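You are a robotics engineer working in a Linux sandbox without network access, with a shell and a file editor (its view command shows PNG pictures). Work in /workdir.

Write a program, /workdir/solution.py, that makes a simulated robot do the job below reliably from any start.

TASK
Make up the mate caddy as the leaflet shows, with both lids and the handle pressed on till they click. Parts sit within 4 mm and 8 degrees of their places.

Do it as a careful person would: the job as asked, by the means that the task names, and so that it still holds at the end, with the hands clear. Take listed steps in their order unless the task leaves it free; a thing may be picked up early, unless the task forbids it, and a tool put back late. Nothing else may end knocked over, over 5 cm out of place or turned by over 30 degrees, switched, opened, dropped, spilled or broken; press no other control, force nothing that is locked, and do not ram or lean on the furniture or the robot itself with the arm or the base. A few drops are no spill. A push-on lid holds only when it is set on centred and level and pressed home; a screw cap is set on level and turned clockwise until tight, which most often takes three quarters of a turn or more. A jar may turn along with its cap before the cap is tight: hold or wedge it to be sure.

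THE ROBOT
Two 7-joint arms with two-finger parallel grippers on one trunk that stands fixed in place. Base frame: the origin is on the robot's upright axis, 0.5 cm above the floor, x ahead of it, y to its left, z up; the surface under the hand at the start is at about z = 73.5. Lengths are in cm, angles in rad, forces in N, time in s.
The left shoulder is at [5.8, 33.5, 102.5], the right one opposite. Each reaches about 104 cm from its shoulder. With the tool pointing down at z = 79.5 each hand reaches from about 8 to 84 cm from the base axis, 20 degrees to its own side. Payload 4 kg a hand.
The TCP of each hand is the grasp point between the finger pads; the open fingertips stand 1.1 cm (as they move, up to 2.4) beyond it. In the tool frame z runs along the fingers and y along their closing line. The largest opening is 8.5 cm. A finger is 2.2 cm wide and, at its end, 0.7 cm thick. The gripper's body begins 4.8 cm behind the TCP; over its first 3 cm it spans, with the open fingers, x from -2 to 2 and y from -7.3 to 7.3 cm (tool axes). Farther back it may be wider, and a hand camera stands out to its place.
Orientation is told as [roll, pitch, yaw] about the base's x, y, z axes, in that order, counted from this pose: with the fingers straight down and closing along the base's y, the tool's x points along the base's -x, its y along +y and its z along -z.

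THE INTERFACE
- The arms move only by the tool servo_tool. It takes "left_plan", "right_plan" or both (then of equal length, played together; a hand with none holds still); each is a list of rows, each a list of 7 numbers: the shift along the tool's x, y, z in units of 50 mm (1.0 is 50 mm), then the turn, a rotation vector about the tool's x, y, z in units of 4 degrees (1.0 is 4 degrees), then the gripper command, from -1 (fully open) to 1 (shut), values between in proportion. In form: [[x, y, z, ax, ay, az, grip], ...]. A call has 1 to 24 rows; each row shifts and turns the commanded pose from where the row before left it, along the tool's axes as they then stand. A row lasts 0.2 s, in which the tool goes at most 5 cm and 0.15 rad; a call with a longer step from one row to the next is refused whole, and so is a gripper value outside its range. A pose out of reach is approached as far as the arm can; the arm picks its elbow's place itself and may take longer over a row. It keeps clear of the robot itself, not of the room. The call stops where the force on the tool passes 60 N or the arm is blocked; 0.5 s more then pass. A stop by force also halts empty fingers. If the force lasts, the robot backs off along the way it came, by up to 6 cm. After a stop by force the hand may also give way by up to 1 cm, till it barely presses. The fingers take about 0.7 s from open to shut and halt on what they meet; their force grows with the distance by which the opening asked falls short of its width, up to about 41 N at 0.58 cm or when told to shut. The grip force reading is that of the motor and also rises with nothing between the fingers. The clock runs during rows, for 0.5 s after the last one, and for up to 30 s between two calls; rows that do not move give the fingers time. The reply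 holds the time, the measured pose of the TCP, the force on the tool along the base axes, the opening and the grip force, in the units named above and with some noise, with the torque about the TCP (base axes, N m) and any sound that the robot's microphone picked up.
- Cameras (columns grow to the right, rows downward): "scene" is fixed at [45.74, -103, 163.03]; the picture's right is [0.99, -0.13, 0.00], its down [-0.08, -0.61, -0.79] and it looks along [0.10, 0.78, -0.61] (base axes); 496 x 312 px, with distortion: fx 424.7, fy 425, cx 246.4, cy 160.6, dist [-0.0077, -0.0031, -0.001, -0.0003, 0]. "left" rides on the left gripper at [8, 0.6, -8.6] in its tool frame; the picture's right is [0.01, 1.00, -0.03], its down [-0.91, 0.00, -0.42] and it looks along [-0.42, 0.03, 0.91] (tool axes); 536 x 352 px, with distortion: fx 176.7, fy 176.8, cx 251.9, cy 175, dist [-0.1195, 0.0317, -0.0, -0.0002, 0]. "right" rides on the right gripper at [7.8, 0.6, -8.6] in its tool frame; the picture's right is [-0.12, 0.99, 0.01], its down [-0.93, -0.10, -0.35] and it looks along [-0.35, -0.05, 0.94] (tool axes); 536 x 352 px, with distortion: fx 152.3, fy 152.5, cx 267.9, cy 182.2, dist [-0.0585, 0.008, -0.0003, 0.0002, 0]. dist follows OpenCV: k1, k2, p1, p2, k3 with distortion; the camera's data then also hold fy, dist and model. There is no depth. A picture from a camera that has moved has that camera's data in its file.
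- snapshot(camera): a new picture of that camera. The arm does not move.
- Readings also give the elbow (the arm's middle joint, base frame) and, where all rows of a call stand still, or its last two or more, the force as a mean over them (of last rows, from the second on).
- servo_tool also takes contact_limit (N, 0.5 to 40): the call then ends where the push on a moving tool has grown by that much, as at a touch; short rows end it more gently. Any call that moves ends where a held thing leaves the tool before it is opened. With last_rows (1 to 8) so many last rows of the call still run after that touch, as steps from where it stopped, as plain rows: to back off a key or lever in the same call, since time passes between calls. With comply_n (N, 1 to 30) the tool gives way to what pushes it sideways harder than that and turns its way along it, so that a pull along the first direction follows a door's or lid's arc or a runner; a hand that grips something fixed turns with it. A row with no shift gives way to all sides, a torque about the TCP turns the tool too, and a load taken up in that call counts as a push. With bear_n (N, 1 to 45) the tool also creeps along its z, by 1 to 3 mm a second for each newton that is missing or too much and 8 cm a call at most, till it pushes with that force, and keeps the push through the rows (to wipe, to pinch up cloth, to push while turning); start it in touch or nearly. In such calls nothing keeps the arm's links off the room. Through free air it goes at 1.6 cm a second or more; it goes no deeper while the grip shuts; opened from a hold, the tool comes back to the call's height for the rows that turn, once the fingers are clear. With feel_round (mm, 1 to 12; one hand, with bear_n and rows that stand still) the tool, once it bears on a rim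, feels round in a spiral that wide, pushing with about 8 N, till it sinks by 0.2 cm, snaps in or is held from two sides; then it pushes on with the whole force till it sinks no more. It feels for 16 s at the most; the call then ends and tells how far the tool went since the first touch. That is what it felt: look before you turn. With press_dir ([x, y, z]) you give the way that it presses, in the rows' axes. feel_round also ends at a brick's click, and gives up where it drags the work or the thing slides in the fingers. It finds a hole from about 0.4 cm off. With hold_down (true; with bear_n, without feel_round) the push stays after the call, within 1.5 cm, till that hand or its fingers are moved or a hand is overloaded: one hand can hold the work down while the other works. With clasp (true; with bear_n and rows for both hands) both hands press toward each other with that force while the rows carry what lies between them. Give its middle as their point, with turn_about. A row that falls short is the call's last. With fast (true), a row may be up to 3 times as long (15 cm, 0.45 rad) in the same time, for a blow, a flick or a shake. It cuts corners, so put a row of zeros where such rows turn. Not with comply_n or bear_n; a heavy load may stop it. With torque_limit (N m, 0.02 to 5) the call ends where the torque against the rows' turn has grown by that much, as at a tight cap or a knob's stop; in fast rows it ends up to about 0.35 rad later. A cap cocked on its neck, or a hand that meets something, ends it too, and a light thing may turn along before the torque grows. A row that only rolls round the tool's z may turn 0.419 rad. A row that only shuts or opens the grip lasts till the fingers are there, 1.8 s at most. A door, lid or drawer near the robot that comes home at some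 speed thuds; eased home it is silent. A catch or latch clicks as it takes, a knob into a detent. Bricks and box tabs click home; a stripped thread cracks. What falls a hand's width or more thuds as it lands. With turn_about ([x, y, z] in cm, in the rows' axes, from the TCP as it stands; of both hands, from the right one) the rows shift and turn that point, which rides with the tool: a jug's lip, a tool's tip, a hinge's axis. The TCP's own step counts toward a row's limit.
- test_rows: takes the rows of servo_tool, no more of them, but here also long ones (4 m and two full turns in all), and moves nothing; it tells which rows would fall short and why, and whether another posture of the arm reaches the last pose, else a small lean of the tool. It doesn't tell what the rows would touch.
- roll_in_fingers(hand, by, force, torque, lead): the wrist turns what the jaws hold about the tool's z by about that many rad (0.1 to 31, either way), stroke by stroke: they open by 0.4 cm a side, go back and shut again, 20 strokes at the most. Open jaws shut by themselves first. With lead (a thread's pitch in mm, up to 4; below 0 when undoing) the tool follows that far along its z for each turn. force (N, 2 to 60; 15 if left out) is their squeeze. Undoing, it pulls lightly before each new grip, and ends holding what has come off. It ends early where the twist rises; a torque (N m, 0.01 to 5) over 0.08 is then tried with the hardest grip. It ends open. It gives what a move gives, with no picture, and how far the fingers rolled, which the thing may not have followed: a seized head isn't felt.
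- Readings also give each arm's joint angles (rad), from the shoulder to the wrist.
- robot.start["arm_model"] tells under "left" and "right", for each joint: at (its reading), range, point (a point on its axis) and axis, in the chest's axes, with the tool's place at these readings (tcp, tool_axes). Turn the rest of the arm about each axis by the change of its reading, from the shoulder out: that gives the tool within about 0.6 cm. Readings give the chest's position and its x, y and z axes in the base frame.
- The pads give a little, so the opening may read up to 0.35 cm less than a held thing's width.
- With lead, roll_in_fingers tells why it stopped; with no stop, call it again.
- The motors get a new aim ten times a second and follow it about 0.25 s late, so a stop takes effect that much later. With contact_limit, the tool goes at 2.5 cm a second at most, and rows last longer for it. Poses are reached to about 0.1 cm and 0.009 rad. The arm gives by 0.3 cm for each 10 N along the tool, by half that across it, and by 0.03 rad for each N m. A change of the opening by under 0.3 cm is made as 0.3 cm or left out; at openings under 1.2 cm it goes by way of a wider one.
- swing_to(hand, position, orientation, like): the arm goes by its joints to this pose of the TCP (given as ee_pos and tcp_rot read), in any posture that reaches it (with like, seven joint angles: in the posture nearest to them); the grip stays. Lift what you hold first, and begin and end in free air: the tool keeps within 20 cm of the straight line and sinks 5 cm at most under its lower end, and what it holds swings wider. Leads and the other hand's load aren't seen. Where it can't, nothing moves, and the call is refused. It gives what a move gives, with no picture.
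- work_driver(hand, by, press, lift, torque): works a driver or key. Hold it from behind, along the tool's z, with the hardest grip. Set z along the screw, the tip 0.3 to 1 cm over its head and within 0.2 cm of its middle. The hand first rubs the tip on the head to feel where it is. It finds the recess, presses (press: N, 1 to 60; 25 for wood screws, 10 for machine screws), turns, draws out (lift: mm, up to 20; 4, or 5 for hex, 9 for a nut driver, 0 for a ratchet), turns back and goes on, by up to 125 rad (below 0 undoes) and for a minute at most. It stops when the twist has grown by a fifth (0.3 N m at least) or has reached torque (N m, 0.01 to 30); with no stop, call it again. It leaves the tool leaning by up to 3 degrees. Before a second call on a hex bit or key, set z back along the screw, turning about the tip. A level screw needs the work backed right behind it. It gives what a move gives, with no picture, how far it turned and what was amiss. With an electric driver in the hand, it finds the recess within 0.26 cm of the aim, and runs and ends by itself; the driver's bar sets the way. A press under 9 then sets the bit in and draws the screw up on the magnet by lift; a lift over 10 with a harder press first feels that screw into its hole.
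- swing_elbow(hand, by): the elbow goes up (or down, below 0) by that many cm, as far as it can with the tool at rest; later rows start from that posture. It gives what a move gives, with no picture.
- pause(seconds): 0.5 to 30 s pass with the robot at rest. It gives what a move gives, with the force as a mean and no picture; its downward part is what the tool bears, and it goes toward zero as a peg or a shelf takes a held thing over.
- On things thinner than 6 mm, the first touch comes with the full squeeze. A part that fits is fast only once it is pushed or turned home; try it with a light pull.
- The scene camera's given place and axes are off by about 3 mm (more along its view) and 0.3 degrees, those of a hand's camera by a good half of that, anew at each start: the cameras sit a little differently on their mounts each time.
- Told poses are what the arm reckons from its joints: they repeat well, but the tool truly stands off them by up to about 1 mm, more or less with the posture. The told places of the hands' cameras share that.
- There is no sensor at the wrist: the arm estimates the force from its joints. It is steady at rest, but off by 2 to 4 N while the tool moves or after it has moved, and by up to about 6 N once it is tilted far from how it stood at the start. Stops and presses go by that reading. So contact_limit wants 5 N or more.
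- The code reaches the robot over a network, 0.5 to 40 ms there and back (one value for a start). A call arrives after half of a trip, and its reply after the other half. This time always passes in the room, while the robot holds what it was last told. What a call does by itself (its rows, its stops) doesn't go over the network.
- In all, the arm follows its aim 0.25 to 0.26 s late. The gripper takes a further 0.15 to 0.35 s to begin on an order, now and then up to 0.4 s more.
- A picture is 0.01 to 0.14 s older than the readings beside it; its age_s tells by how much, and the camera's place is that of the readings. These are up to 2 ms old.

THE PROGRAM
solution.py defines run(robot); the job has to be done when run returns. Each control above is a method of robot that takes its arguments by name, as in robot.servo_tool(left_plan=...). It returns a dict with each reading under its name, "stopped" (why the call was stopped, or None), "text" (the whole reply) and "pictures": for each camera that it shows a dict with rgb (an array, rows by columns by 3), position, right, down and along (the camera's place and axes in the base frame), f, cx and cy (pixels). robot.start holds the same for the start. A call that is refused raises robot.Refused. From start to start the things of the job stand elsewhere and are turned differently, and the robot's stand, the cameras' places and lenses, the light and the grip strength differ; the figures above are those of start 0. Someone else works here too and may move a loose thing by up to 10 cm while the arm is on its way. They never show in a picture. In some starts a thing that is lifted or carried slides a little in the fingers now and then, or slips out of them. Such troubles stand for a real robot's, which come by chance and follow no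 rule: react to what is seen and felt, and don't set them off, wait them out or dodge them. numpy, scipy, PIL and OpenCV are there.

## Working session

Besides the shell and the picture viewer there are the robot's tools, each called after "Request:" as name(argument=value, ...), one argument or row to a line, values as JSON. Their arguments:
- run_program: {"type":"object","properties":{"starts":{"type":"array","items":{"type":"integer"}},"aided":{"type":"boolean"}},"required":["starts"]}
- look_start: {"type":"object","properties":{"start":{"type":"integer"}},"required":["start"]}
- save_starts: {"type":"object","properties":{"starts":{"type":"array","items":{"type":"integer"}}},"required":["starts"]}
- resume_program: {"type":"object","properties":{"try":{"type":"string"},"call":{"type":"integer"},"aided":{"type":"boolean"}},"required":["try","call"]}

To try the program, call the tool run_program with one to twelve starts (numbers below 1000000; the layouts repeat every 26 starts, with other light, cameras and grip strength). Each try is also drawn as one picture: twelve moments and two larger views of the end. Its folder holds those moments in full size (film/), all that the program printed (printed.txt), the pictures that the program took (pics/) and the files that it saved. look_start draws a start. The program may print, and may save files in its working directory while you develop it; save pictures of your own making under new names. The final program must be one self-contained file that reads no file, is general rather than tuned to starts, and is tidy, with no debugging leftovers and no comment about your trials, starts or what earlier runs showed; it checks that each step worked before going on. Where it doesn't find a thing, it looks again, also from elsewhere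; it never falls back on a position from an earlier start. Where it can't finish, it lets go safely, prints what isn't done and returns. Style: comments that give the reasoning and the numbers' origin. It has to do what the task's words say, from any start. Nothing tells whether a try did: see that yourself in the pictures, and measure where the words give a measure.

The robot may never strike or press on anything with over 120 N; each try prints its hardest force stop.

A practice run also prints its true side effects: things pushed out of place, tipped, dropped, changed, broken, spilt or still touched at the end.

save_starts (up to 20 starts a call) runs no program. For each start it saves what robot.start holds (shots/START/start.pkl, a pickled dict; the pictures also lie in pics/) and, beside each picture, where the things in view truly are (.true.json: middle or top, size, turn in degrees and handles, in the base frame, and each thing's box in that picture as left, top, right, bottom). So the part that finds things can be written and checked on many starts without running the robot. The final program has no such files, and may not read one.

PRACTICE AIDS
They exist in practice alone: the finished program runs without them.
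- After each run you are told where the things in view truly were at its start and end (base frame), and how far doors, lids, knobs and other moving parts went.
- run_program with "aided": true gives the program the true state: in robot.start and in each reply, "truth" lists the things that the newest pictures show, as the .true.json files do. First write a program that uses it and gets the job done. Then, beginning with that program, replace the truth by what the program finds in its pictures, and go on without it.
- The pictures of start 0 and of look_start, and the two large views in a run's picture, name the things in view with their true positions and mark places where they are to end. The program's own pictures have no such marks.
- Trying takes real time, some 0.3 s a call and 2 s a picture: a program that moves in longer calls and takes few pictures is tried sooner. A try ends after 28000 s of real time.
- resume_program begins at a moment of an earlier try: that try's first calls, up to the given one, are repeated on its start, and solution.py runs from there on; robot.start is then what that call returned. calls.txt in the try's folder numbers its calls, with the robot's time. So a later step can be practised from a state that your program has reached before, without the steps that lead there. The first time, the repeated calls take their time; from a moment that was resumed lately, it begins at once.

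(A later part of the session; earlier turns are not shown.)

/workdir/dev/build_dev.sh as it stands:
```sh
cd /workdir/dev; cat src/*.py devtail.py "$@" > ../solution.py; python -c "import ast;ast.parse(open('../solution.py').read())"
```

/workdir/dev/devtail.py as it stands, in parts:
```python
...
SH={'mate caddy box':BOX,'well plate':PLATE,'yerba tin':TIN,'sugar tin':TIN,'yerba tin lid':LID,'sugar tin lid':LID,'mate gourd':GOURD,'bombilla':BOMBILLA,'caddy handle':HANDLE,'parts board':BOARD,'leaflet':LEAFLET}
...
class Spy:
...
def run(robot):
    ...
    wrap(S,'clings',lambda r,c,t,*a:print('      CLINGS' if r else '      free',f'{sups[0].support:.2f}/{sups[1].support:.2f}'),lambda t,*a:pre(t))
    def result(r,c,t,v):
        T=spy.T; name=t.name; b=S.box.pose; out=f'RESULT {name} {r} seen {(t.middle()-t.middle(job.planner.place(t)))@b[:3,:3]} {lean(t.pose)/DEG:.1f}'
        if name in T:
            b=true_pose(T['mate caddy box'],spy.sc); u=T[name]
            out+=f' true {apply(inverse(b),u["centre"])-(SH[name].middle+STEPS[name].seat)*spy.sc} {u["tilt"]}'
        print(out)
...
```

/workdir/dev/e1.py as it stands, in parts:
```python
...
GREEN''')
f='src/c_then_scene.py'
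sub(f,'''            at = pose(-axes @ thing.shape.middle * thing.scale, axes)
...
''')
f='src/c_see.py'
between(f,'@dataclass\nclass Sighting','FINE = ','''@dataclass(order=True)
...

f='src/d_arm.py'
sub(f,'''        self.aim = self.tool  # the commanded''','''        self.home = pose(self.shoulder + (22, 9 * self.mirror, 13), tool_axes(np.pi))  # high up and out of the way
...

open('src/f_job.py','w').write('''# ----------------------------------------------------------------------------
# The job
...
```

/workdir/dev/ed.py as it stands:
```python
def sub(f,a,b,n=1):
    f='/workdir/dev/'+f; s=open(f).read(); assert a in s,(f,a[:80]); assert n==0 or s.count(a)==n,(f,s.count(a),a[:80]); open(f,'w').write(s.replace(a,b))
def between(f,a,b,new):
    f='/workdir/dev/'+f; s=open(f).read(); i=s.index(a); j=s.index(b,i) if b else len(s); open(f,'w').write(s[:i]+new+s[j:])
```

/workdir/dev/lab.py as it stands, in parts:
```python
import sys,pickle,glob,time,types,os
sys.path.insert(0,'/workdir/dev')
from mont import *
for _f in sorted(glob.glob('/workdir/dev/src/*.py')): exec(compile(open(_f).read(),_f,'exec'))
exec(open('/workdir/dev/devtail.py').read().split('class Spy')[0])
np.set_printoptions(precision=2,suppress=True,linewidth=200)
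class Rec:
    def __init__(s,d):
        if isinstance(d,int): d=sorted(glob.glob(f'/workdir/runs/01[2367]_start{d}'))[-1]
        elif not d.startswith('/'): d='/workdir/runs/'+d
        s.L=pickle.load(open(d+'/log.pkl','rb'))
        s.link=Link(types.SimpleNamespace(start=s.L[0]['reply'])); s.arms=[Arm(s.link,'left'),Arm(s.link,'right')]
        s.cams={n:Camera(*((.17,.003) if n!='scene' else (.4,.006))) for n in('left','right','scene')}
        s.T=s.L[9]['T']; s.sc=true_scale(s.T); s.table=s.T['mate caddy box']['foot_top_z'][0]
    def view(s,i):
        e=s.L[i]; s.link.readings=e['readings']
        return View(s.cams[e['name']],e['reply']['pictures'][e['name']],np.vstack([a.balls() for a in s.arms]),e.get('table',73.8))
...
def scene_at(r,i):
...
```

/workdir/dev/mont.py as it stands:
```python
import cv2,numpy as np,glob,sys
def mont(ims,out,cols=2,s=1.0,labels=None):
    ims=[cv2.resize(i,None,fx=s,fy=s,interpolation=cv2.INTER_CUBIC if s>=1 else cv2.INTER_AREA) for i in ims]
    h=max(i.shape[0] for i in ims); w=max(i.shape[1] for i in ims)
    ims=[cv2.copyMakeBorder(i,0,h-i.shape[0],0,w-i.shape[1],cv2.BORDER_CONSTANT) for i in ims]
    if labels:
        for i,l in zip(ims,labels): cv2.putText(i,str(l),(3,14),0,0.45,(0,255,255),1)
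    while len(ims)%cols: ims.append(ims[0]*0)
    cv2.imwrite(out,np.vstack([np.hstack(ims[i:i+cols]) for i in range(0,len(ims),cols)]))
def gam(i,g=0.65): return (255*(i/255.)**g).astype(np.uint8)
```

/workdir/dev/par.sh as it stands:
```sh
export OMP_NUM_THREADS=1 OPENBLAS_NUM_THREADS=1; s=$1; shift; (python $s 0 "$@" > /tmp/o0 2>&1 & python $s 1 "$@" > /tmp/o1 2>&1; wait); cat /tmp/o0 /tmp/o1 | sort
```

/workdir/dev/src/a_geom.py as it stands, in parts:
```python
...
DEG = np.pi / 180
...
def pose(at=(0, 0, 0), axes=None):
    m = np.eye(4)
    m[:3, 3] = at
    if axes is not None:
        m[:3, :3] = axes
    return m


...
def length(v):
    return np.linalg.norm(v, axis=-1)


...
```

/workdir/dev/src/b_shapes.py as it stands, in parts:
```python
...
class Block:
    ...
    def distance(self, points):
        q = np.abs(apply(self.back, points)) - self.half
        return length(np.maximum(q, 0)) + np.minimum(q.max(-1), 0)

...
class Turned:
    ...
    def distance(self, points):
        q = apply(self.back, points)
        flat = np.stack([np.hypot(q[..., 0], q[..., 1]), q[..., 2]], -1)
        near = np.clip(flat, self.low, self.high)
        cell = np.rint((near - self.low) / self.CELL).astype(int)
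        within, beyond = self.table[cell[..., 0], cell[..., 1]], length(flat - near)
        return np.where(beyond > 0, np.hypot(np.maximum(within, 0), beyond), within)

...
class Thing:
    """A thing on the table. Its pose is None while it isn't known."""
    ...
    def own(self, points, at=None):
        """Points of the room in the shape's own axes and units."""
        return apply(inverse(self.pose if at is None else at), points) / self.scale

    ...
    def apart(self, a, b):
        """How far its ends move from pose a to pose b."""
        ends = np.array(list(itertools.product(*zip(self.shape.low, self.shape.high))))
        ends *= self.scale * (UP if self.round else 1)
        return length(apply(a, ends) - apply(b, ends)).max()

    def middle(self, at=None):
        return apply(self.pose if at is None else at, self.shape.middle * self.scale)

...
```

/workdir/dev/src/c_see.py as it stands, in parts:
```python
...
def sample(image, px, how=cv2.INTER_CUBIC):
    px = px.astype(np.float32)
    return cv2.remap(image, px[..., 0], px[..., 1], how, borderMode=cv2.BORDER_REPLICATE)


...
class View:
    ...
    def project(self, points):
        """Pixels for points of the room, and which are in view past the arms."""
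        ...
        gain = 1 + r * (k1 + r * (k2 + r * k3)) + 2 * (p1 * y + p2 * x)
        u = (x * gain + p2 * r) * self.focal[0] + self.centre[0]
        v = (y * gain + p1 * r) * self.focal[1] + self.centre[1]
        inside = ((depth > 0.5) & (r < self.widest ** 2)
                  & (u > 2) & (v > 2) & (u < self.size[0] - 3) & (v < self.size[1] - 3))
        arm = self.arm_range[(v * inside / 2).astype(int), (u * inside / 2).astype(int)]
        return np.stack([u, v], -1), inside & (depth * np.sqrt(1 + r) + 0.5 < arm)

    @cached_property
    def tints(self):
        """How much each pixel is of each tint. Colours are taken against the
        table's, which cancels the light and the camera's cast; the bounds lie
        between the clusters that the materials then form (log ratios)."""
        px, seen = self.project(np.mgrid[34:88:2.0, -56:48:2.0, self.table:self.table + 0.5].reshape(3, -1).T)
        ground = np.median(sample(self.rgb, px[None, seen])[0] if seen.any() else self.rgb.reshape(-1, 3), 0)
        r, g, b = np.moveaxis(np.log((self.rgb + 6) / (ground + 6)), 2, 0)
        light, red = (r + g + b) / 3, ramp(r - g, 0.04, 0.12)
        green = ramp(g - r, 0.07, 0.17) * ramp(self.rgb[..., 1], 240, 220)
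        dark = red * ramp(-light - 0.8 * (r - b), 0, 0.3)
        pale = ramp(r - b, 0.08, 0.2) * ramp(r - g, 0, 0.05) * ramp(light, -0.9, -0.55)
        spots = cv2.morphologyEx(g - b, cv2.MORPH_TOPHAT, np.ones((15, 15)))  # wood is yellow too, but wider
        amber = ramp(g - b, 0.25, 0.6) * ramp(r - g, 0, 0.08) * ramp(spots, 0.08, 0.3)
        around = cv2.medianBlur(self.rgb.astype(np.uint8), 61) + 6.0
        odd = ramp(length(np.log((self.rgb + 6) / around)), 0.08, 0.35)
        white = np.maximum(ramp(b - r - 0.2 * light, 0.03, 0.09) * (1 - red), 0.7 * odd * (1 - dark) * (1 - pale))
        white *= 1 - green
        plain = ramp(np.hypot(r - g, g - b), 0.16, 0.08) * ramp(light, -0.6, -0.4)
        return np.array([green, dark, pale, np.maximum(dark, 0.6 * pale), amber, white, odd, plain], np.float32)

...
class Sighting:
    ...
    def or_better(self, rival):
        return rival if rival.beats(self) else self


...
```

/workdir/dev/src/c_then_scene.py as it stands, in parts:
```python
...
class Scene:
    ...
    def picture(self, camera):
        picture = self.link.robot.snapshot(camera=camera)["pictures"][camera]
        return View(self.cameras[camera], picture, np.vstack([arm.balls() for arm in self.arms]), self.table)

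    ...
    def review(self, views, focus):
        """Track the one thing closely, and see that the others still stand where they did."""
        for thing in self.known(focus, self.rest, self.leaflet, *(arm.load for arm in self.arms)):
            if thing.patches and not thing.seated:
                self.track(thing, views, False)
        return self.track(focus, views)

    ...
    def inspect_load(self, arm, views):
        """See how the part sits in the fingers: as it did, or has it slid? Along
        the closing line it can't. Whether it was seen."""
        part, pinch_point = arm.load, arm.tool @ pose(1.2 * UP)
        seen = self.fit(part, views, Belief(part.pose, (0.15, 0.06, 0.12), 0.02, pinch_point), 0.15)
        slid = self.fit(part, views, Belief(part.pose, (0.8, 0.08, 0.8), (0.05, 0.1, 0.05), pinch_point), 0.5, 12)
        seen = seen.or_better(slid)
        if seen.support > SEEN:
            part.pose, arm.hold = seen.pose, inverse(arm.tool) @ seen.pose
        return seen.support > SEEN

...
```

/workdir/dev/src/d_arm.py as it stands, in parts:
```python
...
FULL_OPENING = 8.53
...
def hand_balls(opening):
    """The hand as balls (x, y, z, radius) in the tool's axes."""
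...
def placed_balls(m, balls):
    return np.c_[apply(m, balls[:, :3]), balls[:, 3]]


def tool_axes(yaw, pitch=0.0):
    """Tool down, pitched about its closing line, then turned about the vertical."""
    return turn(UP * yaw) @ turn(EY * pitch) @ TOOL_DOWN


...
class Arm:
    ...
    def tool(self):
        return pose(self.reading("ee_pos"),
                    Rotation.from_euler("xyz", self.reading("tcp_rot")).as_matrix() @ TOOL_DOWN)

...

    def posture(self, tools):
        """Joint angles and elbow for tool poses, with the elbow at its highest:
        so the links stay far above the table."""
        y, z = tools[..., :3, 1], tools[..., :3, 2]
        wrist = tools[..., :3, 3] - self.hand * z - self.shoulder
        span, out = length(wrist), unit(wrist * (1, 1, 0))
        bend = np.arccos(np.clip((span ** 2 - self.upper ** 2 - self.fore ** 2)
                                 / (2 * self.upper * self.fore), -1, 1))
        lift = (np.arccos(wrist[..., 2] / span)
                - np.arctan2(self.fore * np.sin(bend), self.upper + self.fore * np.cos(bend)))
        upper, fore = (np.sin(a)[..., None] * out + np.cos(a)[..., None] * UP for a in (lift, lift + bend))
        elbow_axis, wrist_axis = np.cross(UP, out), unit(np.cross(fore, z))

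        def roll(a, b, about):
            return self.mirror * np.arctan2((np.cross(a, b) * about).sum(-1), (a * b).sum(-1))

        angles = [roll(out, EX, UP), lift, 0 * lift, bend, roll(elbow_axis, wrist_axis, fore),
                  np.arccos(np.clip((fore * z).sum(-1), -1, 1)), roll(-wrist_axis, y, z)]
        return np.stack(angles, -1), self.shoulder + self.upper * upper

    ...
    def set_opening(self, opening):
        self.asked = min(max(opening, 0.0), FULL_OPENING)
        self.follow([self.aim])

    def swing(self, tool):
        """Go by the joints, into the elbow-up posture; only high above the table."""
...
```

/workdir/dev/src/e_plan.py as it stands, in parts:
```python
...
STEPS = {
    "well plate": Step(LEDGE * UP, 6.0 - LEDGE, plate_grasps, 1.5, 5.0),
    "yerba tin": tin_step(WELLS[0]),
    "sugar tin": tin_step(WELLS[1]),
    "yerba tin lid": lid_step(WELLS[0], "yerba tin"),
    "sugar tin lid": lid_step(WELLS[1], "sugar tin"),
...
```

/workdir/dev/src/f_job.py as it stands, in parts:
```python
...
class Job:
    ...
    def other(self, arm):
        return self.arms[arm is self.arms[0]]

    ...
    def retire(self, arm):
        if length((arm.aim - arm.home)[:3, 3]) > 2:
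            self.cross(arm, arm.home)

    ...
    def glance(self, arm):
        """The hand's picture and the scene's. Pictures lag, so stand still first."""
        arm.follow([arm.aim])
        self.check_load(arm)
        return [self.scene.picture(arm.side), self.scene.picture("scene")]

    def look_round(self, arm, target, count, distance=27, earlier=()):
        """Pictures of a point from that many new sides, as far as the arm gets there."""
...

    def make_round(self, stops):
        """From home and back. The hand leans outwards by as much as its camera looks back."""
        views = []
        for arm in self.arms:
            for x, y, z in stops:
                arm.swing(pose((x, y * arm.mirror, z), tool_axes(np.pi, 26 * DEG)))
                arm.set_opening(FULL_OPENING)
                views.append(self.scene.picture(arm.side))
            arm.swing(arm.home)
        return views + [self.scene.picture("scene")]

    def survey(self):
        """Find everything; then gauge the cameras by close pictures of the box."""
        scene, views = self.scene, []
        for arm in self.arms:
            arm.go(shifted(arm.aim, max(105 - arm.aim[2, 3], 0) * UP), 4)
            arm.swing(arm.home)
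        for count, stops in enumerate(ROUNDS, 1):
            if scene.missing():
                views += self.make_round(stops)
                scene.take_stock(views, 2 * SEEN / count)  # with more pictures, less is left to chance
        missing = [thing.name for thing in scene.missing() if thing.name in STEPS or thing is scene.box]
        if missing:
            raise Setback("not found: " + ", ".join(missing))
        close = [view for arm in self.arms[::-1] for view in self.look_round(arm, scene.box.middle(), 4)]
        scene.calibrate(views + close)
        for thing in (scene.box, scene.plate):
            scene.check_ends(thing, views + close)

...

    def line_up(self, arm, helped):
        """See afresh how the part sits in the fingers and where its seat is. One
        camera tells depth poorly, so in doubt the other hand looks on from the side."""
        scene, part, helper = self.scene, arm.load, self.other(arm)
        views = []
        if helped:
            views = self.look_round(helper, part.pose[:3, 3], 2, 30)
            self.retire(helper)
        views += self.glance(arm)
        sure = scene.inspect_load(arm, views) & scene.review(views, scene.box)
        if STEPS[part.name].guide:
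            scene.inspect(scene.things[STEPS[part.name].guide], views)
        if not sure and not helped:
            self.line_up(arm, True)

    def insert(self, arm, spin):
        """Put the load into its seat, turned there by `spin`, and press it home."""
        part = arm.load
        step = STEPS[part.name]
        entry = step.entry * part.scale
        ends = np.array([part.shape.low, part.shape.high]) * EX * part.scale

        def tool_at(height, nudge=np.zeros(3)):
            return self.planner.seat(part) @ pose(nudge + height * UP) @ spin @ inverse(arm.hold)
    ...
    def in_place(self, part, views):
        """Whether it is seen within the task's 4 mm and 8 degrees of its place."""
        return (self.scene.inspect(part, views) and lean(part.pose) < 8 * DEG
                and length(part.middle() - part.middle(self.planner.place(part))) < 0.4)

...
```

```bash
cd /workdir/dev; cat > /tmp/e5.py <<'E'
import sys; sys.path.insert(0,'/workdir/dev')
from ed import *
sub('src/c_see.py','''    @cached_property
    def tints(self):''','''    @cached_property
    def table_pixels(self):
        """Those that show a grid of spots over the middle of the table."""
        px, seen = self.project(np.mgrid[34:88:2.0, -56:48:2.0, self.table:self.table + 0.5].reshape(3, -1).T)
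        return px[seen]

    @cached_property
    def tints(self):''')
sub('src/c_see.py','''        px, seen = self.project(np.mgrid[34:88:2.0, -56:48:2.0, self.table:self.table + 0.5].reshape(3, -1).T)
        ground = np.median(sample(self.rgb, px[None, seen])[0] if seen.any() else self.rgb.reshape(-1, 3), 0)
''','''        px = self.table_pixels
        ground = np.median(sample(self.rgb, px[None])[0] if len(px) else self.rgb.reshape(-1, 3), 0)
''')
between('src/f_job.py','    def make_round','    def survey','''    def make_round(self, stops):
        """From home and back. The hand leans outwards by as much as its camera looks
        back. An arm may fill the scene camera's view, so its clearest picture is kept."""
        views, overviews = [], []
        for arm in self.arms:
            for x, y, z in stops:
                arm.swing(pose((x, y * arm.mirror, z), tool_axes(np.pi, 26 * DEG)))
                arm.set_opening(FULL_OPENING)
                views.append(self.scene.picture(arm.side))
                overviews.append(self.scene.picture("scene"))
            arm.swing(arm.home)
        return views + [max(overviews, key=lambda view: len(view.table_pixels))]

''')
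between('src/f_job.py','    def line_up','    def insert','''    def line_up(self, arm, helped):
        """See afresh how the part sits in the fingers and where its seat is. One
        camera tells depth poorly, so in doubt, or if the part seems to have slid,
        the other hand looks on from the side."""
        scene, part, helper = self.scene, arm.load, self.other(arm)
        views = []
        if helped:
            views = self.look_round(helper, part.pose[:3, 3], 2, 30)
            self.retire(helper)
        views += self.glance(arm)
        hold = arm.hold
        sure = scene.inspect_load(arm, views) & scene.review(views, scene.box) and part.apart(arm.hold, hold) < 1
        if not sure and not helped:
            part.pose, arm.hold = arm.tool @ hold, hold
            self.line_up(arm, True)
        elif guide := scene.things.get(STEPS[part.name].guide):
            before = guide.pose
            if not self.in_place(guide, views):  # it is mostly hidden, and can't have left its place
                guide.pose = before

''')
sub('devtail.py',"""    def result(r,c,t,v):
""","""    def result(r,c,t,v):
        if any(a.load for a in job.arms): return r or print('      GUIDE rejected BIGERR')
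""")
sub('lab.py',"s.T=s.L[9]['T']","s.T=s.L[17]['T']")
E
python /tmp/e5.py; grep -h "load \[" ../runs/02[3-7]*/printed.txt | awk '{for(i=1;i<=NF;i++) if($i=="d" && $(i+1)>0.7) print}' | cut -c1-140 | head -50; sh build_dev.sh
```

```text
      load [455] sugar tin lid: 0.09(128)/0.30 d 0.85 err [-0.04  0.06  0.12] lean 17.0/18 cpu 0.2
      load [129] bombilla: 0.18(127)/0.30 d 1.21 err [-0.04  0.1   0.43] lean 0.7/0 BIGERR cpu 0.2
      load [53] sugar tin: 0.12(200)/0.39 d 1.92 err [-0.02  0.05  0.16] lean 0.3/0 cpu 0.2
      load [145] caddy handle: 0.48(276)/0.49 d 0.83 err [-0.07 -0.02 -0.05] lean 2.6/3 dyaw -0.4 cpu 0.2
      load [139] yerba tin lid: 0.17(248)/0.25 d 1.27 err [0.18 0.39 1.08] lean 5.3/1 BIGERR cpu 0.2
      load [144] yerba tin lid: 0.05(258)/0.20 d 1.28 err [-0.   -0.06 -0.13] lean 2.5/3 cpu 0.2
      load [164] sugar tin lid: 0.12(234)/0.27 d 0.87 err [ 0.02 -0.34 -0.59] lean 6.4/1 BIGERR cpu 0.2
      load [166] sugar tin lid: 0.04(255)/0.23 d 1.06 err [-0.07 -0.72 -1.5 ] lean 5.4/6 BIGERR cpu 0.2
      load [168] sugar tin lid: 0.03(284)/0.22 d 1.30 err [ 0.02 -1.16 -2.53] lean 12.1/3 BIGERR cpu 0.2
      load [170] sugar tin lid: 0.06(311)/0.26 d 1.03 err [-0.08 -0.92 -3.63] lean 5.1/13 BIGERR cpu 0.2
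      load [173] sugar tin lid: 0.03(420)/0.18 d 1.05 err [-0.03 -0.75 -4.96] lean 4.7/16 BIGERR cpu 0.3
      load [175] sugar tin lid: 0.04(293)/0.16 d 1.69 err [ 0.02  0.27 -3.3 ] lean 1.3/21 BIGERR cpu 0.2
      load [191] sugar tin lid: 0.19(243)/0.26 d 1.22 err [0.1  0.25 1.1 ] lean 2.7/0 BIGERR cpu 0.2
      load [193] sugar tin lid: 0.25(178)/0.33 d 0.80 err [0.08 0.04 0.38] lean 2.6/3 BIGERR cpu 0.2
      load [228] sugar tin lid: 0.09(233)/0.26 d 1.27 err [-0.02  0.23 -2.17] lean 3.8/17 BIGERR cpu 0.2
      load [230] sugar tin lid: 0.07(264)/0.21 d 1.44 err [ 0.05  0.58 -3.6 ] lean 7.0/16 BIGERR cpu 0.2
      load [232] sugar tin lid: 0.01(293)/0.18 d 1.30 err [-0.12  1.07 -4.76] lean 4.4/11 BIGERR cpu 0.2
      load [235] sugar tin lid: 0.08(388)/0.20 d 1.41 err [-0.34  1.68 -6.  ] lean 3.7/11 BIGERR cpu 0.4
      load [239] sugar tin lid: -0.04(324)/0.20 d 2.20 err [-1.25 -0.17 -6.25] lean 7.0/11 BIGERR cpu 0.3
      load [241] sugar tin lid: 0.01(343)/0.13 d 2.59 err [-0.3   0.93 -8.82] lean 4.4/6 BIGERR cpu 0.3
      load [243] sugar tin lid: -0.00(345)/0.12 d 1.70 err [ -0.93   0.56 -10.57] lean 4.9/10 BIGERR cpu 0.3
      load [317] bombilla: 0.05(124)/0.21 d 1.37 err [ 1.16  1.32 -2.16] lean 5.0/1 BIGERR cpu 0.2
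      load [319] bombilla: 0.09(144)/0.18 d 3.39 err [ 0.17  0.31 -3.47] lean 12.8/5 BIGERR cpu 0.2
      load [321] bombilla: 0.06(209)/0.19 d 2.64 err [-1.75 -1.2  -2.58] lean 5.5/11 BIGERR cpu 0.2
      load [323] bombilla: 0.02(168)/0.18 d 1.57 err [-0.26 -0.64 -2.33] lean 3.4/7 BIGERR cpu 0.2
      load [327] bombilla: 0.08(175)/0.16 d 1.93 err [-1.41 -1.21 -2.77] lean 4.8/4 BIGERR cpu 0.2
      load [71] sugar tin: 0.06(192)/0.32 d 2.01 err [-0.03 -0.01  0.03] lean 0.7/1 cpu 0.4
      load [129] caddy handle: 0.24(320)/0.43 d 1.54 err [-0.02  0.03 -0.15] lean 5.7/6 dyaw -0.6 cpu 0.4
      load [71] yerba tin: 0.06(189)/0.45 d 2.89 err [-0.11 -0.07  0.01] lean 71.2/71 cpu 0.3
      load [139] mate gourd: 0.18(122)/0.39 d 1.15 err [ 0.   -0.03 -0.04] lean 0.7/0 cpu 0.3
      load [77] sugar tin: 0.04(168)/0.40 d 2.16 err [ 0.1  -0.14  0.04] lean 0.9/1 cpu 0.4
      load [56] yerba tin: 0.23(198)/0.37 d 0.84 err [-0.08  0.03 -0.12] lean 4.1/4 cpu 0.3
      load [139] sugar tin: 0.00(110)/0.20 d 1.81 err [-0.03  0.14  0.14] lean 91.0/90 cpu 0.3
      load [71] sugar tin: 0.08(175)/0.39 d 2.01 err [ 0.02 -0.01  0.14] lean 0.4/0 cpu 0.4
      load [83] sugar tin lid: 0.18(240)/0.28 d 1.37 err [ 0.25  1.09 -0.48] lean 3.4/0 BIGERR cpu 0.3
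      load [89] sugar tin lid: 0.07(447)/0.26 d 1.75 err [-0.   -0.07  0.05] lean 8.5/7 cpu 0.6
      load [177] mate gourd: 0.13(213)/0.28 d 0.84 err [-0.03  0.09  0.2 ] lean 1.2/0 cpu 0.2
      load [198] bombilla: 0.20(160)/0.29 d 1.06 err [-0.38  0.34  0.66] lean 1.5/0 BIGERR cpu 0.2
      load [260] caddy handle: 0.32(259)/0.44 d 2.07 err [-1.19 -0.54  1.07] lean 0.9/1 dyaw 0.1 BIGERR cpu 0.3
      load [265] caddy handle: 0.10(459)/0.29 d 3.84 err [-0.03  0.25  0.15] lean 9.5/9 dyaw -1.7 cpu 0.4
      load [285] caddy handle: 0.27(379)/0.31 d 0.72 err [-0.47  0.33  0.32] lean 0.8/1 dyaw -1.4 BIGERR cpu 0.3
```

```bash
cd /workdir/dev; grep -l "load \[243\] sugar tin lid\|load \[327\] bombilla\|load \[139\] yerba tin lid: 0.17" ../runs/02[3-7]*/printed.txt; cat > t30.py <<'E'
from lab import *
D=sorted(d[:-8] for d in glob.glob('/workdir/runs/02[3-7]*/log.pkl'))
G={}
for d in D[int(sys.argv[1])::2]:
    r=Rec(d)
    for i,e in enumerate(r.L):
        if i<18 or not e['loads'] or e['name']=='scene': continue
        for side,(n,hold) in e['loads'].items():
            r.link.readings=e['readings']; a=r.arms[side=='right']; t=Thing(n,SH[n]); t.scale=e['poses'][n][1]; t.pose=a.tool@hold
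            if n not in e['fresh'] or length(t.middle()-e['T'][n]['centre'])>.3: continue
            t.pose=hold; B=hand_balls(a.opening); B=B[B[:,3]<.5]
            g=(t.distance(B[:,:3])-B[:,3]).reshape(2,-1).min(1); G.setdefault(n,[]).append(g)
for n,g in G.items(): g=np.array(g); print(n,len(g),np.percentile(g.min(1),[0,1,50]),np.percentile(g.max(1),[50,99,100]))
E
timeout 550 sh par.sh t30.py
```

```text
../runs/024_start56/printed.txt
../runs/026_start62/printed.txt
bombilla 84 [-0.08 -0.07 -0.  ] [0.04 0.12 0.12]
bombilla 87 [-0.08 -0.07 -0.  ] [0.04 0.12 0.14]
caddy handle 63 [-0.09 -0.08 -0.03] [0.   0.07 0.08]
caddy handle 75 [-0.22 -0.22 -0.03] [0.02 0.13 0.14]
mate gourd 65 [-0.09 -0.09 -0.03] [-0.01  0.03  0.03]
mate gourd 70 [-0.13 -0.13 -0.04] [-0.01  0.02  0.03]
sugar tin 84 [-0.12 -0.11 -0.02] [0.01 0.1  0.12]
sugar tin 99 [-0.12 -0.11 -0.04] [0.01 0.09 0.09]
sugar tin lid 149 [-0.    0.    0.07] [0.13 0.21 0.21]
sugar tin lid 179 [-0.1  -0.1   0.07] [0.12 0.17 0.19]
well plate 86 [-0.23 -0.22 -0.13] [-0.09  0.01  0.01]
well plate 87 [-0.22 -0.21 -0.13] [-0.08 -0.01  0.01]
yerba tin 78 [-0.13 -0.12 -0.04] [0.01 0.07 0.08]
yerba tin 91 [-0.09 -0.09 -0.03] [0.01 0.08 0.08]
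yerba tin lid 121 [-0.02 -0.02  0.07] [0.11 0.17 0.2 ]
yerba tin lid 72 [0.   0.01 0.08] [0.11 0.19 0.19]
```

```bash
cd /workdir/dev; cat > /tmp/e6.py <<'E'
import sys; sys.path.insert(0,'/workdir/dev')
from ed import *
sub('src/c_then_scene.py','''        seen = seen.or_better(slid)
''','''        if arm.could_hold(part, slid.pose):
            seen = seen.or_better(slid)
''')
sub('src/d_arm.py','''    def posture(self, tools):''','''    def could_hold(self, part, at):
        """Whether both pads would lie on the part in that pose, to twice the error of seeing it."""
        balls = placed_balls(self.tool, hand_balls(self.opening))
        pads = balls[balls[:, 3] < 0.5]
        gaps = part.shape.distance(part.own(pads[:, :3], at)) * part.scale - pads[:, 3]
        return np.abs(gaps.reshape(2, -1).min(1)).max() < 0.45

    def posture(self, tools):''')
E
python /tmp/e6.py; sh build_dev.sh; grep -c "load \[.*BIGERR" ../runs/024_start56/printed.txt ../runs/026_start62/printed.txt; python - <<'E'
import sys; sys.path.insert(0,'/workdir/dev')
from lab import *
r=Rec('027_start79'); S=scene_at(r,82); V=[r.view(82),r.view(83)]; a=r.arms[1]; p=a.load.pose
print(a.could_hold(a.load,p), S.inspect_load(a,V), a.load.apart(p,a.load.pose), len(V[1].table_pixels), V[1].tints.shape)
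E
```

```text
../runs/024_start56/printed.txt:32
../runs/026_start62/printed.txt:0
True True 1.3725778595091331 961 (8, 312, 496)
```

Request:
run_program(
  starts=[79,62,84,85,86,87,88,89,90,91,92,93],
  aided=true,
)

```text
start 79: the program ran to its end; ended at 653 s after 442 calls; force stops 0; side effects: none; picture: runs/028_start79/film.png
truly, at the start (base frame, cm): mate caddy box middle [65.6, -0.5, 77.5], turned -126.0 degrees; well plate middle [76.1, 32.2, 76.4], turned -107.0 degrees; yerba tin middle [42.1, 5.1, 78.5], turned 29.0 degrees; sugar tin middle [56.0, 20.2, 78.5], turned -33.0 degrees; mate gourd middle [45.6, 22.1, 78.5], turned 103.0 degrees; bombilla middle [63.1, -36.3, 83.7], turned -144.0 degrees; yerba tin lid middle [39.8, -12.8, 75.8], turned -8.0 degrees; sugar tin lid middle [49.1, -39.1, 75.8], turned 135.0 degrees; caddy handle middle [71.1, -39.2, 84.5], turned 90.0 degrees
truly, at the end (base frame, cm): mate caddy box middle [65.3, -0.3, 77.5], turned -126.0 degrees; well plate middle [66.3, -1.0, 78.5], turned -126.0 degrees; yerba tin middle [71.0, 5.4, 79.3], turned 21.0 degrees; sugar tin middle [66.6, -0.6, 79.3], turned -46.0 degrees; mate gourd middle [62.1, -6.9, 79.3], turned 67.0 degrees; yerba tin lid middle [71.0, 5.4, 84.1], turned 14.0 degrees; caddy handle middle [66.2, -1.0, 84.7], turned 54.0 degrees

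start 62: the program ran to its end; ended at 731 s after 469 calls; force stops 0; side effects: none; picture: runs/028_start62/film.png
truly, at the start (base frame, cm): mate caddy box middle [56.9, -1.0, 76.7], turned 177.0 degrees; well plate middle [75.0, 29.1, 75.9], turned 111.0 degrees; yerba tin middle [57.4, 18.4, 77.6], turned 77.0 degrees; sugar tin middle [49.5, 43.8, 77.6], turned -36.0 degrees; mate gourd middle [41.5, 17.4, 77.6], turned 60.0 degrees; bombilla middle [63.1, -41.8, 82.6], turned -89.0 degrees; yerba tin lid middle [41.9, -36.7, 75.1], turned 24.0 degrees; sugar tin lid middle [61.5, -14.6, 75.1], turned -54.0 degrees; caddy handle middle [69.4, -39.3, 83.3], turned 126.0 degrees
truly, at the end (base frame, cm): mate caddy box middle [57.0, -1.0, 76.7], turned 177.0 degrees; well plate middle [57.0, -2.0, 77.6], turned 177.0 degrees; yerba tin middle [64.4, -2.5, 78.3], turned 69.0 degrees; sugar tin middle [57.4, -2.0, 78.3], turned -83.0 degrees; mate gourd middle [50.1, -1.6, 78.3], turned 46.0 degrees; bombilla middle [48.7, 4.6, 82.2], turned -32.0 degrees; yerba tin lid middle [64.4, -2.5, 82.9], turned 68.0 degrees; sugar tin lid middle [57.4, -2.0, 82.9], turned -49.0 degrees; caddy handle middle [56.9, -2.1, 83.5], turned 177.0 degrees

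start 84: the program ran to its end; ended at 757 s after 464 calls; force stops 0; side effects: none; picture: runs/028_start84/film.png
truly, at the start (base frame, cm): mate caddy box middle [74.1, -21.9, 77.2], turned 4.0 degrees; well plate middle [75.0, 8.5, 76.5], turned -84.0 degrees; yerba tin middle [56.0, -5.4, 78.1], turned 3.0 degrees; sugar tin middle [72.5, 30.3, 78.1], turned -6.0 degrees; mate gourd middle [61.8, 21.7, 78.1], turned 100.0 degrees; bombilla middle [57.7, -53.3, 82.8], turned -81.0 degrees; yerba tin lid middle [55.5, -31.4, 75.7], turned -24.0 degrees; sugar tin lid middle [56.2, -22.8, 75.7], turned -72.0 degrees; caddy handle middle [64.2, -52.2, 83.5], turned 99.0 degrees; parts board middle [61.9, -52.6, 76.8], turned -81.0 degrees; ribbed rest middle [74.9, 8.0, 75.3], turned -99.0 degrees
truly, at the end (base frame, cm): mate caddy box middle [74.4, -21.8, 77.2], turned 5.0 degrees; well plate middle [74.4, -20.7, 78.1], turned 5.0 degrees; yerba tin middle [67.3, -21.3, 78.8], turned -16.0 degrees; sugar tin middle [74.1, -20.8, 78.8], turned -67.0 degrees; mate gourd middle [81.0, -20.1, 78.8], turned 71.0 degrees; bombilla middle [82.7, -25.9, 82.4], turned -63.0 degrees; yerba tin lid middle [67.3, -21.3, 83.2], turned -18.0 degrees; sugar tin lid middle [74.1, -20.8, 83.2], turned -84.0 degrees; caddy handle middle [74.4, -20.8, 83.7], turned -175.0 degrees

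start 85: the program ran to its end; ended at 721 s after 465 calls; force stops 0; side effects: none; picture: runs/028_start85/film.png
truly, at the start (base frame, cm): mate caddy box middle [48.2, -23.5, 77.6], turned 155.0 degrees; well plate middle [79.0, 0.7, 76.0], turned -115.0 degrees; yerba tin middle [87.2, -6.1, 78.5], turned -126.0 degrees; sugar tin middle [57.7, -5.3, 78.5], turned -96.0 degrees; mate gourd middle [61.3, 4.2, 78.5], turned 73.0 degrees; bombilla middle [55.5, -62.9, 83.9], turned 179.0 degrees; yerba tin lid middle [43.2, -39.3, 75.9], turned -135.0 degrees; sugar tin lid middle [70.7, -41.2, 75.9], turned -160.0 degrees; caddy handle middle [62.9, -64.2, 84.7], turned 102.0 degrees; parts board middle [60.3, -62.6, 77.2], turned -86.0 degrees
truly, at the end (base frame, cm): mate caddy box middle [48.3, -23.6, 77.6], turned 156.0 degrees; well plate middle [48.0, -24.6, 78.5], turned 156.0 degrees; yerba tin middle [55.4, -27.9, 79.4], turned 147.0 degrees; sugar tin middle [48.4, -24.8, 79.4], turned -115.0 degrees; mate gourd middle [41.2, -21.6, 79.4], turned 48.0 degrees; bombilla middle [42.2, -14.8, 83.5], turned -130.0 degrees; yerba tin lid middle [55.4, -27.9, 84.3], turned -111.0 degrees; sugar tin lid middle [48.4, -24.8, 84.3], turned -139.0 degrees; caddy handle middle [47.9, -24.6, 85.0], turned 156.0 degrees

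start 86: the program ran to its end; ended at 698 s after 473 calls; force stops 0; side effects: none; picture: runs/028_start86/film.png
truly, at the start (base frame, cm): mate caddy box middle [48.9, 10.6, 77.8], turned -33.0 degrees; well plate middle [72.5, 32.4, 77.2], turned -90.0 degrees; yerba tin middle [80.4, 2.4, 78.7], turned 91.0 degrees; sugar tin middle [58.9, 40.5, 78.7], turned 109.0 degrees; mate gourd middle [36.0, 30.8, 78.7], turned 93.0 degrees; bombilla middle [60.7, -34.2, 83.5], turned -57.0 degrees; yerba tin lid middle [72.8, 11.8, 76.3], turned -2.0 degrees; sugar tin lid middle [51.1, -10.4, 76.3], turned -156.0 degrees; caddy handle middle [66.7, -31.4, 84.2], turned -65.0 degrees; ribbed rest middle [72.3, 32.0, 75.9], turned -80.0 degrees
truly, at the end (base frame, cm): mate caddy box middle [48.8, 10.6, 77.8], turned -33.0 degrees; well plate middle [49.4, 11.5, 78.7], turned -33.0 degrees; yerba tin middle [43.5, 15.4, 79.4], turned 146.0 degrees; sugar tin middle [49.1, 11.6, 79.4], turned 77.0 degrees; mate gourd middle [54.9, 7.9, 79.4], turned 71.0 degrees; bombilla middle [53.0, 2.2, 83.1], turned -15.0 degrees; yerba tin lid middle [43.5, 15.4, 83.8], turned -5.0 degrees; sugar tin lid middle [49.1, 11.6, 83.8], turned -149.0 degrees; caddy handle middle [49.4, 11.5, 84.4], turned -33.0 degrees

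start 87: the program ran to its end; ended at 875 s after 542 calls; force stops 0; side effects: none; picture: runs/028_start87/film.png
truly, at the start (base frame, cm): mate caddy box middle [56.8, 1.6, 77.6], turned 165.0 degrees; well plate middle [89.2, 26.7, 76.5], turned -112.0 degrees; yerba tin middle [56.4, 20.5, 78.5], turned -55.0 degrees; sugar tin middle [61.6, 43.7, 78.5], turned 140.0 degrees; mate gourd middle [71.1, 19.7, 78.5], turned 40.0 degrees; bombilla middle [70.0, -29.5, 83.6], turned -92.0 degrees; yerba tin lid middle [46.6, -23.8, 75.9], turned 23.0 degrees; sugar tin lid middle [81.2, -5.9, 75.9], turned 46.0 degrees; caddy handle middle [74.2, -32.6, 84.4], turned 79.0 degrees
truly, at the end (base frame, cm): mate caddy box middle [56.8, 1.6, 77.6], turned 165.0 degrees; well plate middle [56.6, 0.6, 78.5], turned 165.0 degrees; yerba tin middle [64.1, -1.4, 79.3], turned -71.0 degrees; sugar tin middle [57.1, 0.5, 79.3], turned 86.0 degrees; mate gourd middle [49.7, 2.5, 79.3], turned 23.0 degrees; bombilla middle [49.9, 8.9, 83.2], turned -47.0 degrees; yerba tin lid middle [64.1, -1.4, 84.0], turned 38.0 degrees; sugar tin lid middle [57.1, 0.5, 84.0], turned 62.0 degrees; caddy handle middle [56.5, 0.5, 84.6], turned 165.0 degrees

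start 88: the program ran to its end; ended at 784 s after 509 calls; force stops 0; side effects: none; picture: runs/028_start88/film.png
truly, at the start (base frame, cm): mate caddy box middle [56.9, -1.0, 76.7], turned 177.0 degrees; well plate middle [75.0, 29.1, 75.9], turned 111.0 degrees; yerba tin middle [57.4, 18.3, 77.6], turned 77.0 degrees; sugar tin middle [49.5, 43.7, 77.6], turned -36.0 degrees; mate gourd middle [41.5, 17.4, 77.6], turned 60.0 degrees; bombilla middle [63.1, -41.8, 82.6], turned -89.0 degrees; yerba tin lid middle [41.9, -36.7, 75.1], turned 24.0 degrees; sugar tin lid middle [61.5, -14.6, 75.1], turned -54.0 degrees; caddy handle middle [69.4, -39.4, 83.3], turned 126.0 degrees; parts board middle [68.2, -37.8, 76.3], turned -71.0 degrees
truly, at the end (base frame, cm): mate caddy box middle [56.9, -1.2, 76.7], turned 177.0 degrees; well plate middle [56.9, -2.3, 77.6], turned 177.0 degrees; yerba tin middle [64.3, -2.6, 78.3], turned 70.0 degrees; sugar tin middle [57.3, -2.3, 78.3], turned -85.0 degrees; mate gourd middle [50.1, -1.9, 78.3], turned 39.0 degrees; bombilla middle [48.8, 4.3, 82.2], turned -32.0 degrees; yerba tin lid middle [64.3, -2.6, 82.9], turned 81.0 degrees; sugar tin lid middle [57.3, -2.3, 82.9], turned -40.0 degrees; caddy handle middle [56.9, -2.3, 83.5], turned 177.0 degrees

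start 89: the program ran to its end; ended at 817 s after 534 calls; force stops 0; side effects: none; picture: runs/028_start89/film.png
truly, at the start (base frame, cm): mate caddy box middle [68.1, -4.5, 76.9], turned -161.0 degrees; well plate middle [71.4, 34.0, 75.9], turned 105.0 degrees; yerba tin middle [41.4, 18.6, 77.8], turned -177.0 degrees; sugar tin middle [41.3, 29.5, 77.8], turned -135.0 degrees; mate gourd middle [72.9, 15.0, 77.8], turned 12.0 degrees; bombilla middle [62.9, -27.7, 82.8], turned -171.0 degrees; yerba tin lid middle [44.0, 9.0, 75.3], turned -139.0 degrees; sugar tin lid middle [52.0, -27.0, 75.3], turned 146.0 degrees; caddy handle middle [69.4, -29.8, 83.6], turned 105.0 degrees
truly, at the end (base frame, cm): mate caddy box middle [68.3, -4.4, 76.9], turned -161.0 degrees; well plate middle [68.7, -5.4, 77.8], turned -161.0 degrees; yerba tin middle [75.8, -3.0, 78.6], turned 145.0 degrees; sugar tin middle [69.0, -5.3, 78.6], turned -171.0 degrees; mate gourd middle [62.1, -7.7, 78.6], turned -10.0 degrees; bombilla middle [58.5, -2.3, 82.4], turned -151.0 degrees; yerba tin lid middle [75.8, -3.0, 83.2], turned -167.0 degrees; sugar tin lid middle [69.0, -5.3, 83.2], turned 166.0 degrees; caddy handle middle [68.6, -5.4, 83.8], turned -161.0 degrees

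start 90: the program ran to its end; ended at 984 s after 593 calls; force stops 0; side effects: none; picture: runs/028_start90/film.png
truly, at the start (base frame, cm): mate caddy box middle [57.4, 3.3, 76.1], turned 10.0 degrees; well plate middle [86.8, 20.7, 75.1], turned -107.0 degrees; yerba tin middle [65.4, 20.0, 76.9], turned -16.0 degrees; sugar tin middle [77.2, 31.9, 76.9], turned -68.0 degrees; mate gourd middle [54.7, 26.3, 76.9], turned 5.0 degrees; bombilla middle [71.9, -33.5, 81.9], turned -120.0 degrees; yerba tin lid middle [54.0, -19.6, 74.5], turned -17.0 degrees; sugar tin lid middle [62.3, -25.6, 74.5], turned 70.0 degrees; caddy handle middle [78.3, -35.5, 82.7], turned 72.0 degrees; parts board middle [76.3, -33.7, 75.7], turned -92.0 degrees
truly, at the end (base frame, cm): mate caddy box middle [57.4, 3.3, 76.1], turned 10.0 degrees; well plate middle [57.3, 4.3, 76.9], turned 10.0 degrees; yerba tin middle [50.0, 2.9, 77.7], turned -48.0 degrees; sugar tin middle [57.0, 4.2, 77.7], turned -92.0 degrees; mate gourd middle [64.2, 5.5, 77.7], turned -17.0 degrees; bombilla middle [66.6, -0.3, 81.5], turned -95.0 degrees; yerba tin lid middle [50.0, 2.9, 82.3], turned 7.0 degrees; sugar tin lid middle [57.0, 4.2, 82.3], turned 95.0 degrees; caddy handle middle [57.2, 4.3, 82.9], turned -170.0 degrees

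start 91: the program ran to its end; ended at 869 s after 540 calls; force stops 0; side effects: none; picture: runs/028_start91/film.png
truly, at the start (base frame, cm): mate caddy box middle [56.8, -13.2, 77.4], turned -140.0 degrees; well plate middle [85.0, 5.3, 75.9], turned -107.0 degrees; yerba tin middle [53.6, 2.3, 78.3], turned 129.0 degrees; sugar tin middle [71.5, 21.2, 78.3], turned 28.0 degrees; mate gourd middle [81.0, -12.7, 78.3], turned 74.0 degrees; bombilla middle [50.7, -60.9, 83.3], turned -162.0 degrees; yerba tin lid middle [73.6, -29.7, 75.8], turned 120.0 degrees; sugar tin lid middle [63.6, -37.7, 75.8], turned -87.0 degrees; caddy handle middle [57.8, -59.3, 84.0], turned 76.0 degrees; parts board middle [56.3, -60.4, 77.0], turned -106.0 degrees
truly, at the end (base frame, cm): mate caddy box middle [56.7, -13.3, 77.4], turned -140.0 degrees; well plate middle [57.4, -14.1, 78.3], turned -140.0 degrees; yerba tin middle [63.0, -9.3, 79.1], turned 121.0 degrees; sugar tin middle [57.8, -13.9, 79.1], turned -9.0 degrees; mate gourd middle [52.2, -18.5, 79.1], turned 99.0 degrees; bombilla middle [47.0, -14.8, 82.9], turned -108.0 degrees; yerba tin lid middle [63.0, -9.3, 83.6], turned 136.0 degrees; sugar tin lid middle [57.8, -13.9, 83.6], turned -61.0 degrees; caddy handle middle [57.4, -14.1, 84.2], turned -140.0 degrees; parts board middle [56.3, -60.4, 77.0], turned -106.0 degrees

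start 92: the program ran to its end; ended at 950 s after 569 calls; force stops 0; side effects: none; picture: runs/028_start92/film.png
truly, at the start (base frame, cm): mate caddy box middle [48.5, -8.6, 76.6], turned 32.0 degrees; well plate middle [70.3, 8.9, 76.0], turned 99.0 degrees; yerba tin middle [42.2, 22.9, 77.4], turned -152.0 degrees; sugar tin middle [56.6, 19.4, 77.4], turned -53.0 degrees; mate gourd middle [51.5, 13.1, 77.4], turned -72.0 degrees; bombilla middle [62.1, -48.4, 82.1], turned 57.0 degrees; yerba tin lid middle [45.8, -40.9, 75.1], turned -89.0 degrees; sugar tin lid middle [79.1, -44.3, 75.1], turned 37.0 degrees; caddy handle middle [69.5, -46.0, 82.8], turned 91.0 degrees; ribbed rest middle [70.2, 9.4, 74.8], turned -102.0 degrees
truly, at the end (base frame, cm): mate caddy box middle [48.6, -8.7, 76.6], turned 32.0 degrees; well plate middle [48.1, -7.8, 77.4], turned 32.0 degrees; yerba tin middle [42.3, -11.5, 78.2], turned 155.0 degrees; sugar tin middle [47.9, -8.0, 78.2], turned -72.0 degrees; mate gourd middle [53.6, -4.4, 78.2], turned -86.0 degrees; bombilla middle [57.9, -8.6, 81.7], turned 106.0 degrees; yerba tin lid middle [42.3, -11.5, 82.4], turned -42.0 degrees; sugar tin lid middle [47.9, -8.0, 82.4], turned 86.0 degrees; caddy handle middle [48.1, -7.9, 83.0], turned -148.0 degrees

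start 93: the program ran to its end; ended at 691 s after 451 calls; force stops 0; side effects: none; picture: runs/028_start93/film.png
truly, at the start (base frame, cm): mate caddy box middle [61.1, -11.6, 78.1], turned -94.0 degrees; well plate middle [73.8, 20.9, 76.5], turned -101.0 degrees; yerba tin middle [51.0, 14.7, 79.0], turned -1.0 degrees; sugar tin middle [75.3, 0.7, 79.0], turned 161.0 degrees; mate gourd middle [61.1, 31.0, 79.0], turned 33.0 degrees; bombilla middle [58.8, -43.5, 84.4], turned -38.0 degrees; yerba tin lid middle [47.4, -13.6, 76.4], turned 122.0 degrees; sugar tin lid middle [40.1, -31.9, 76.4], turned -142.0 degrees; caddy handle middle [65.4, -47.5, 85.2], turned 75.0 degrees; parts board middle [63.3, -45.0, 77.6], turned -108.0 degrees
truly, at the end (base frame, cm): mate caddy box middle [61.0, -11.5, 78.1], turned -94.0 degrees; well plate middle [62.2, -11.6, 79.0], turned -94.0 degrees; yerba tin middle [62.7, -3.7, 79.9], turned -12.0 degrees; sugar tin middle [62.2, -11.2, 79.9], turned 136.0 degrees; mate gourd middle [61.7, -19.0, 79.9], turned -1.0 degrees; yerba tin lid middle [62.7, -3.7, 84.8], turned 121.0 degrees; sugar tin lid middle [62.2, -11.2, 84.8], turned -118.0 degrees; caddy handle middle [62.1, -11.6, 85.4], turned 86.0 degrees
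```

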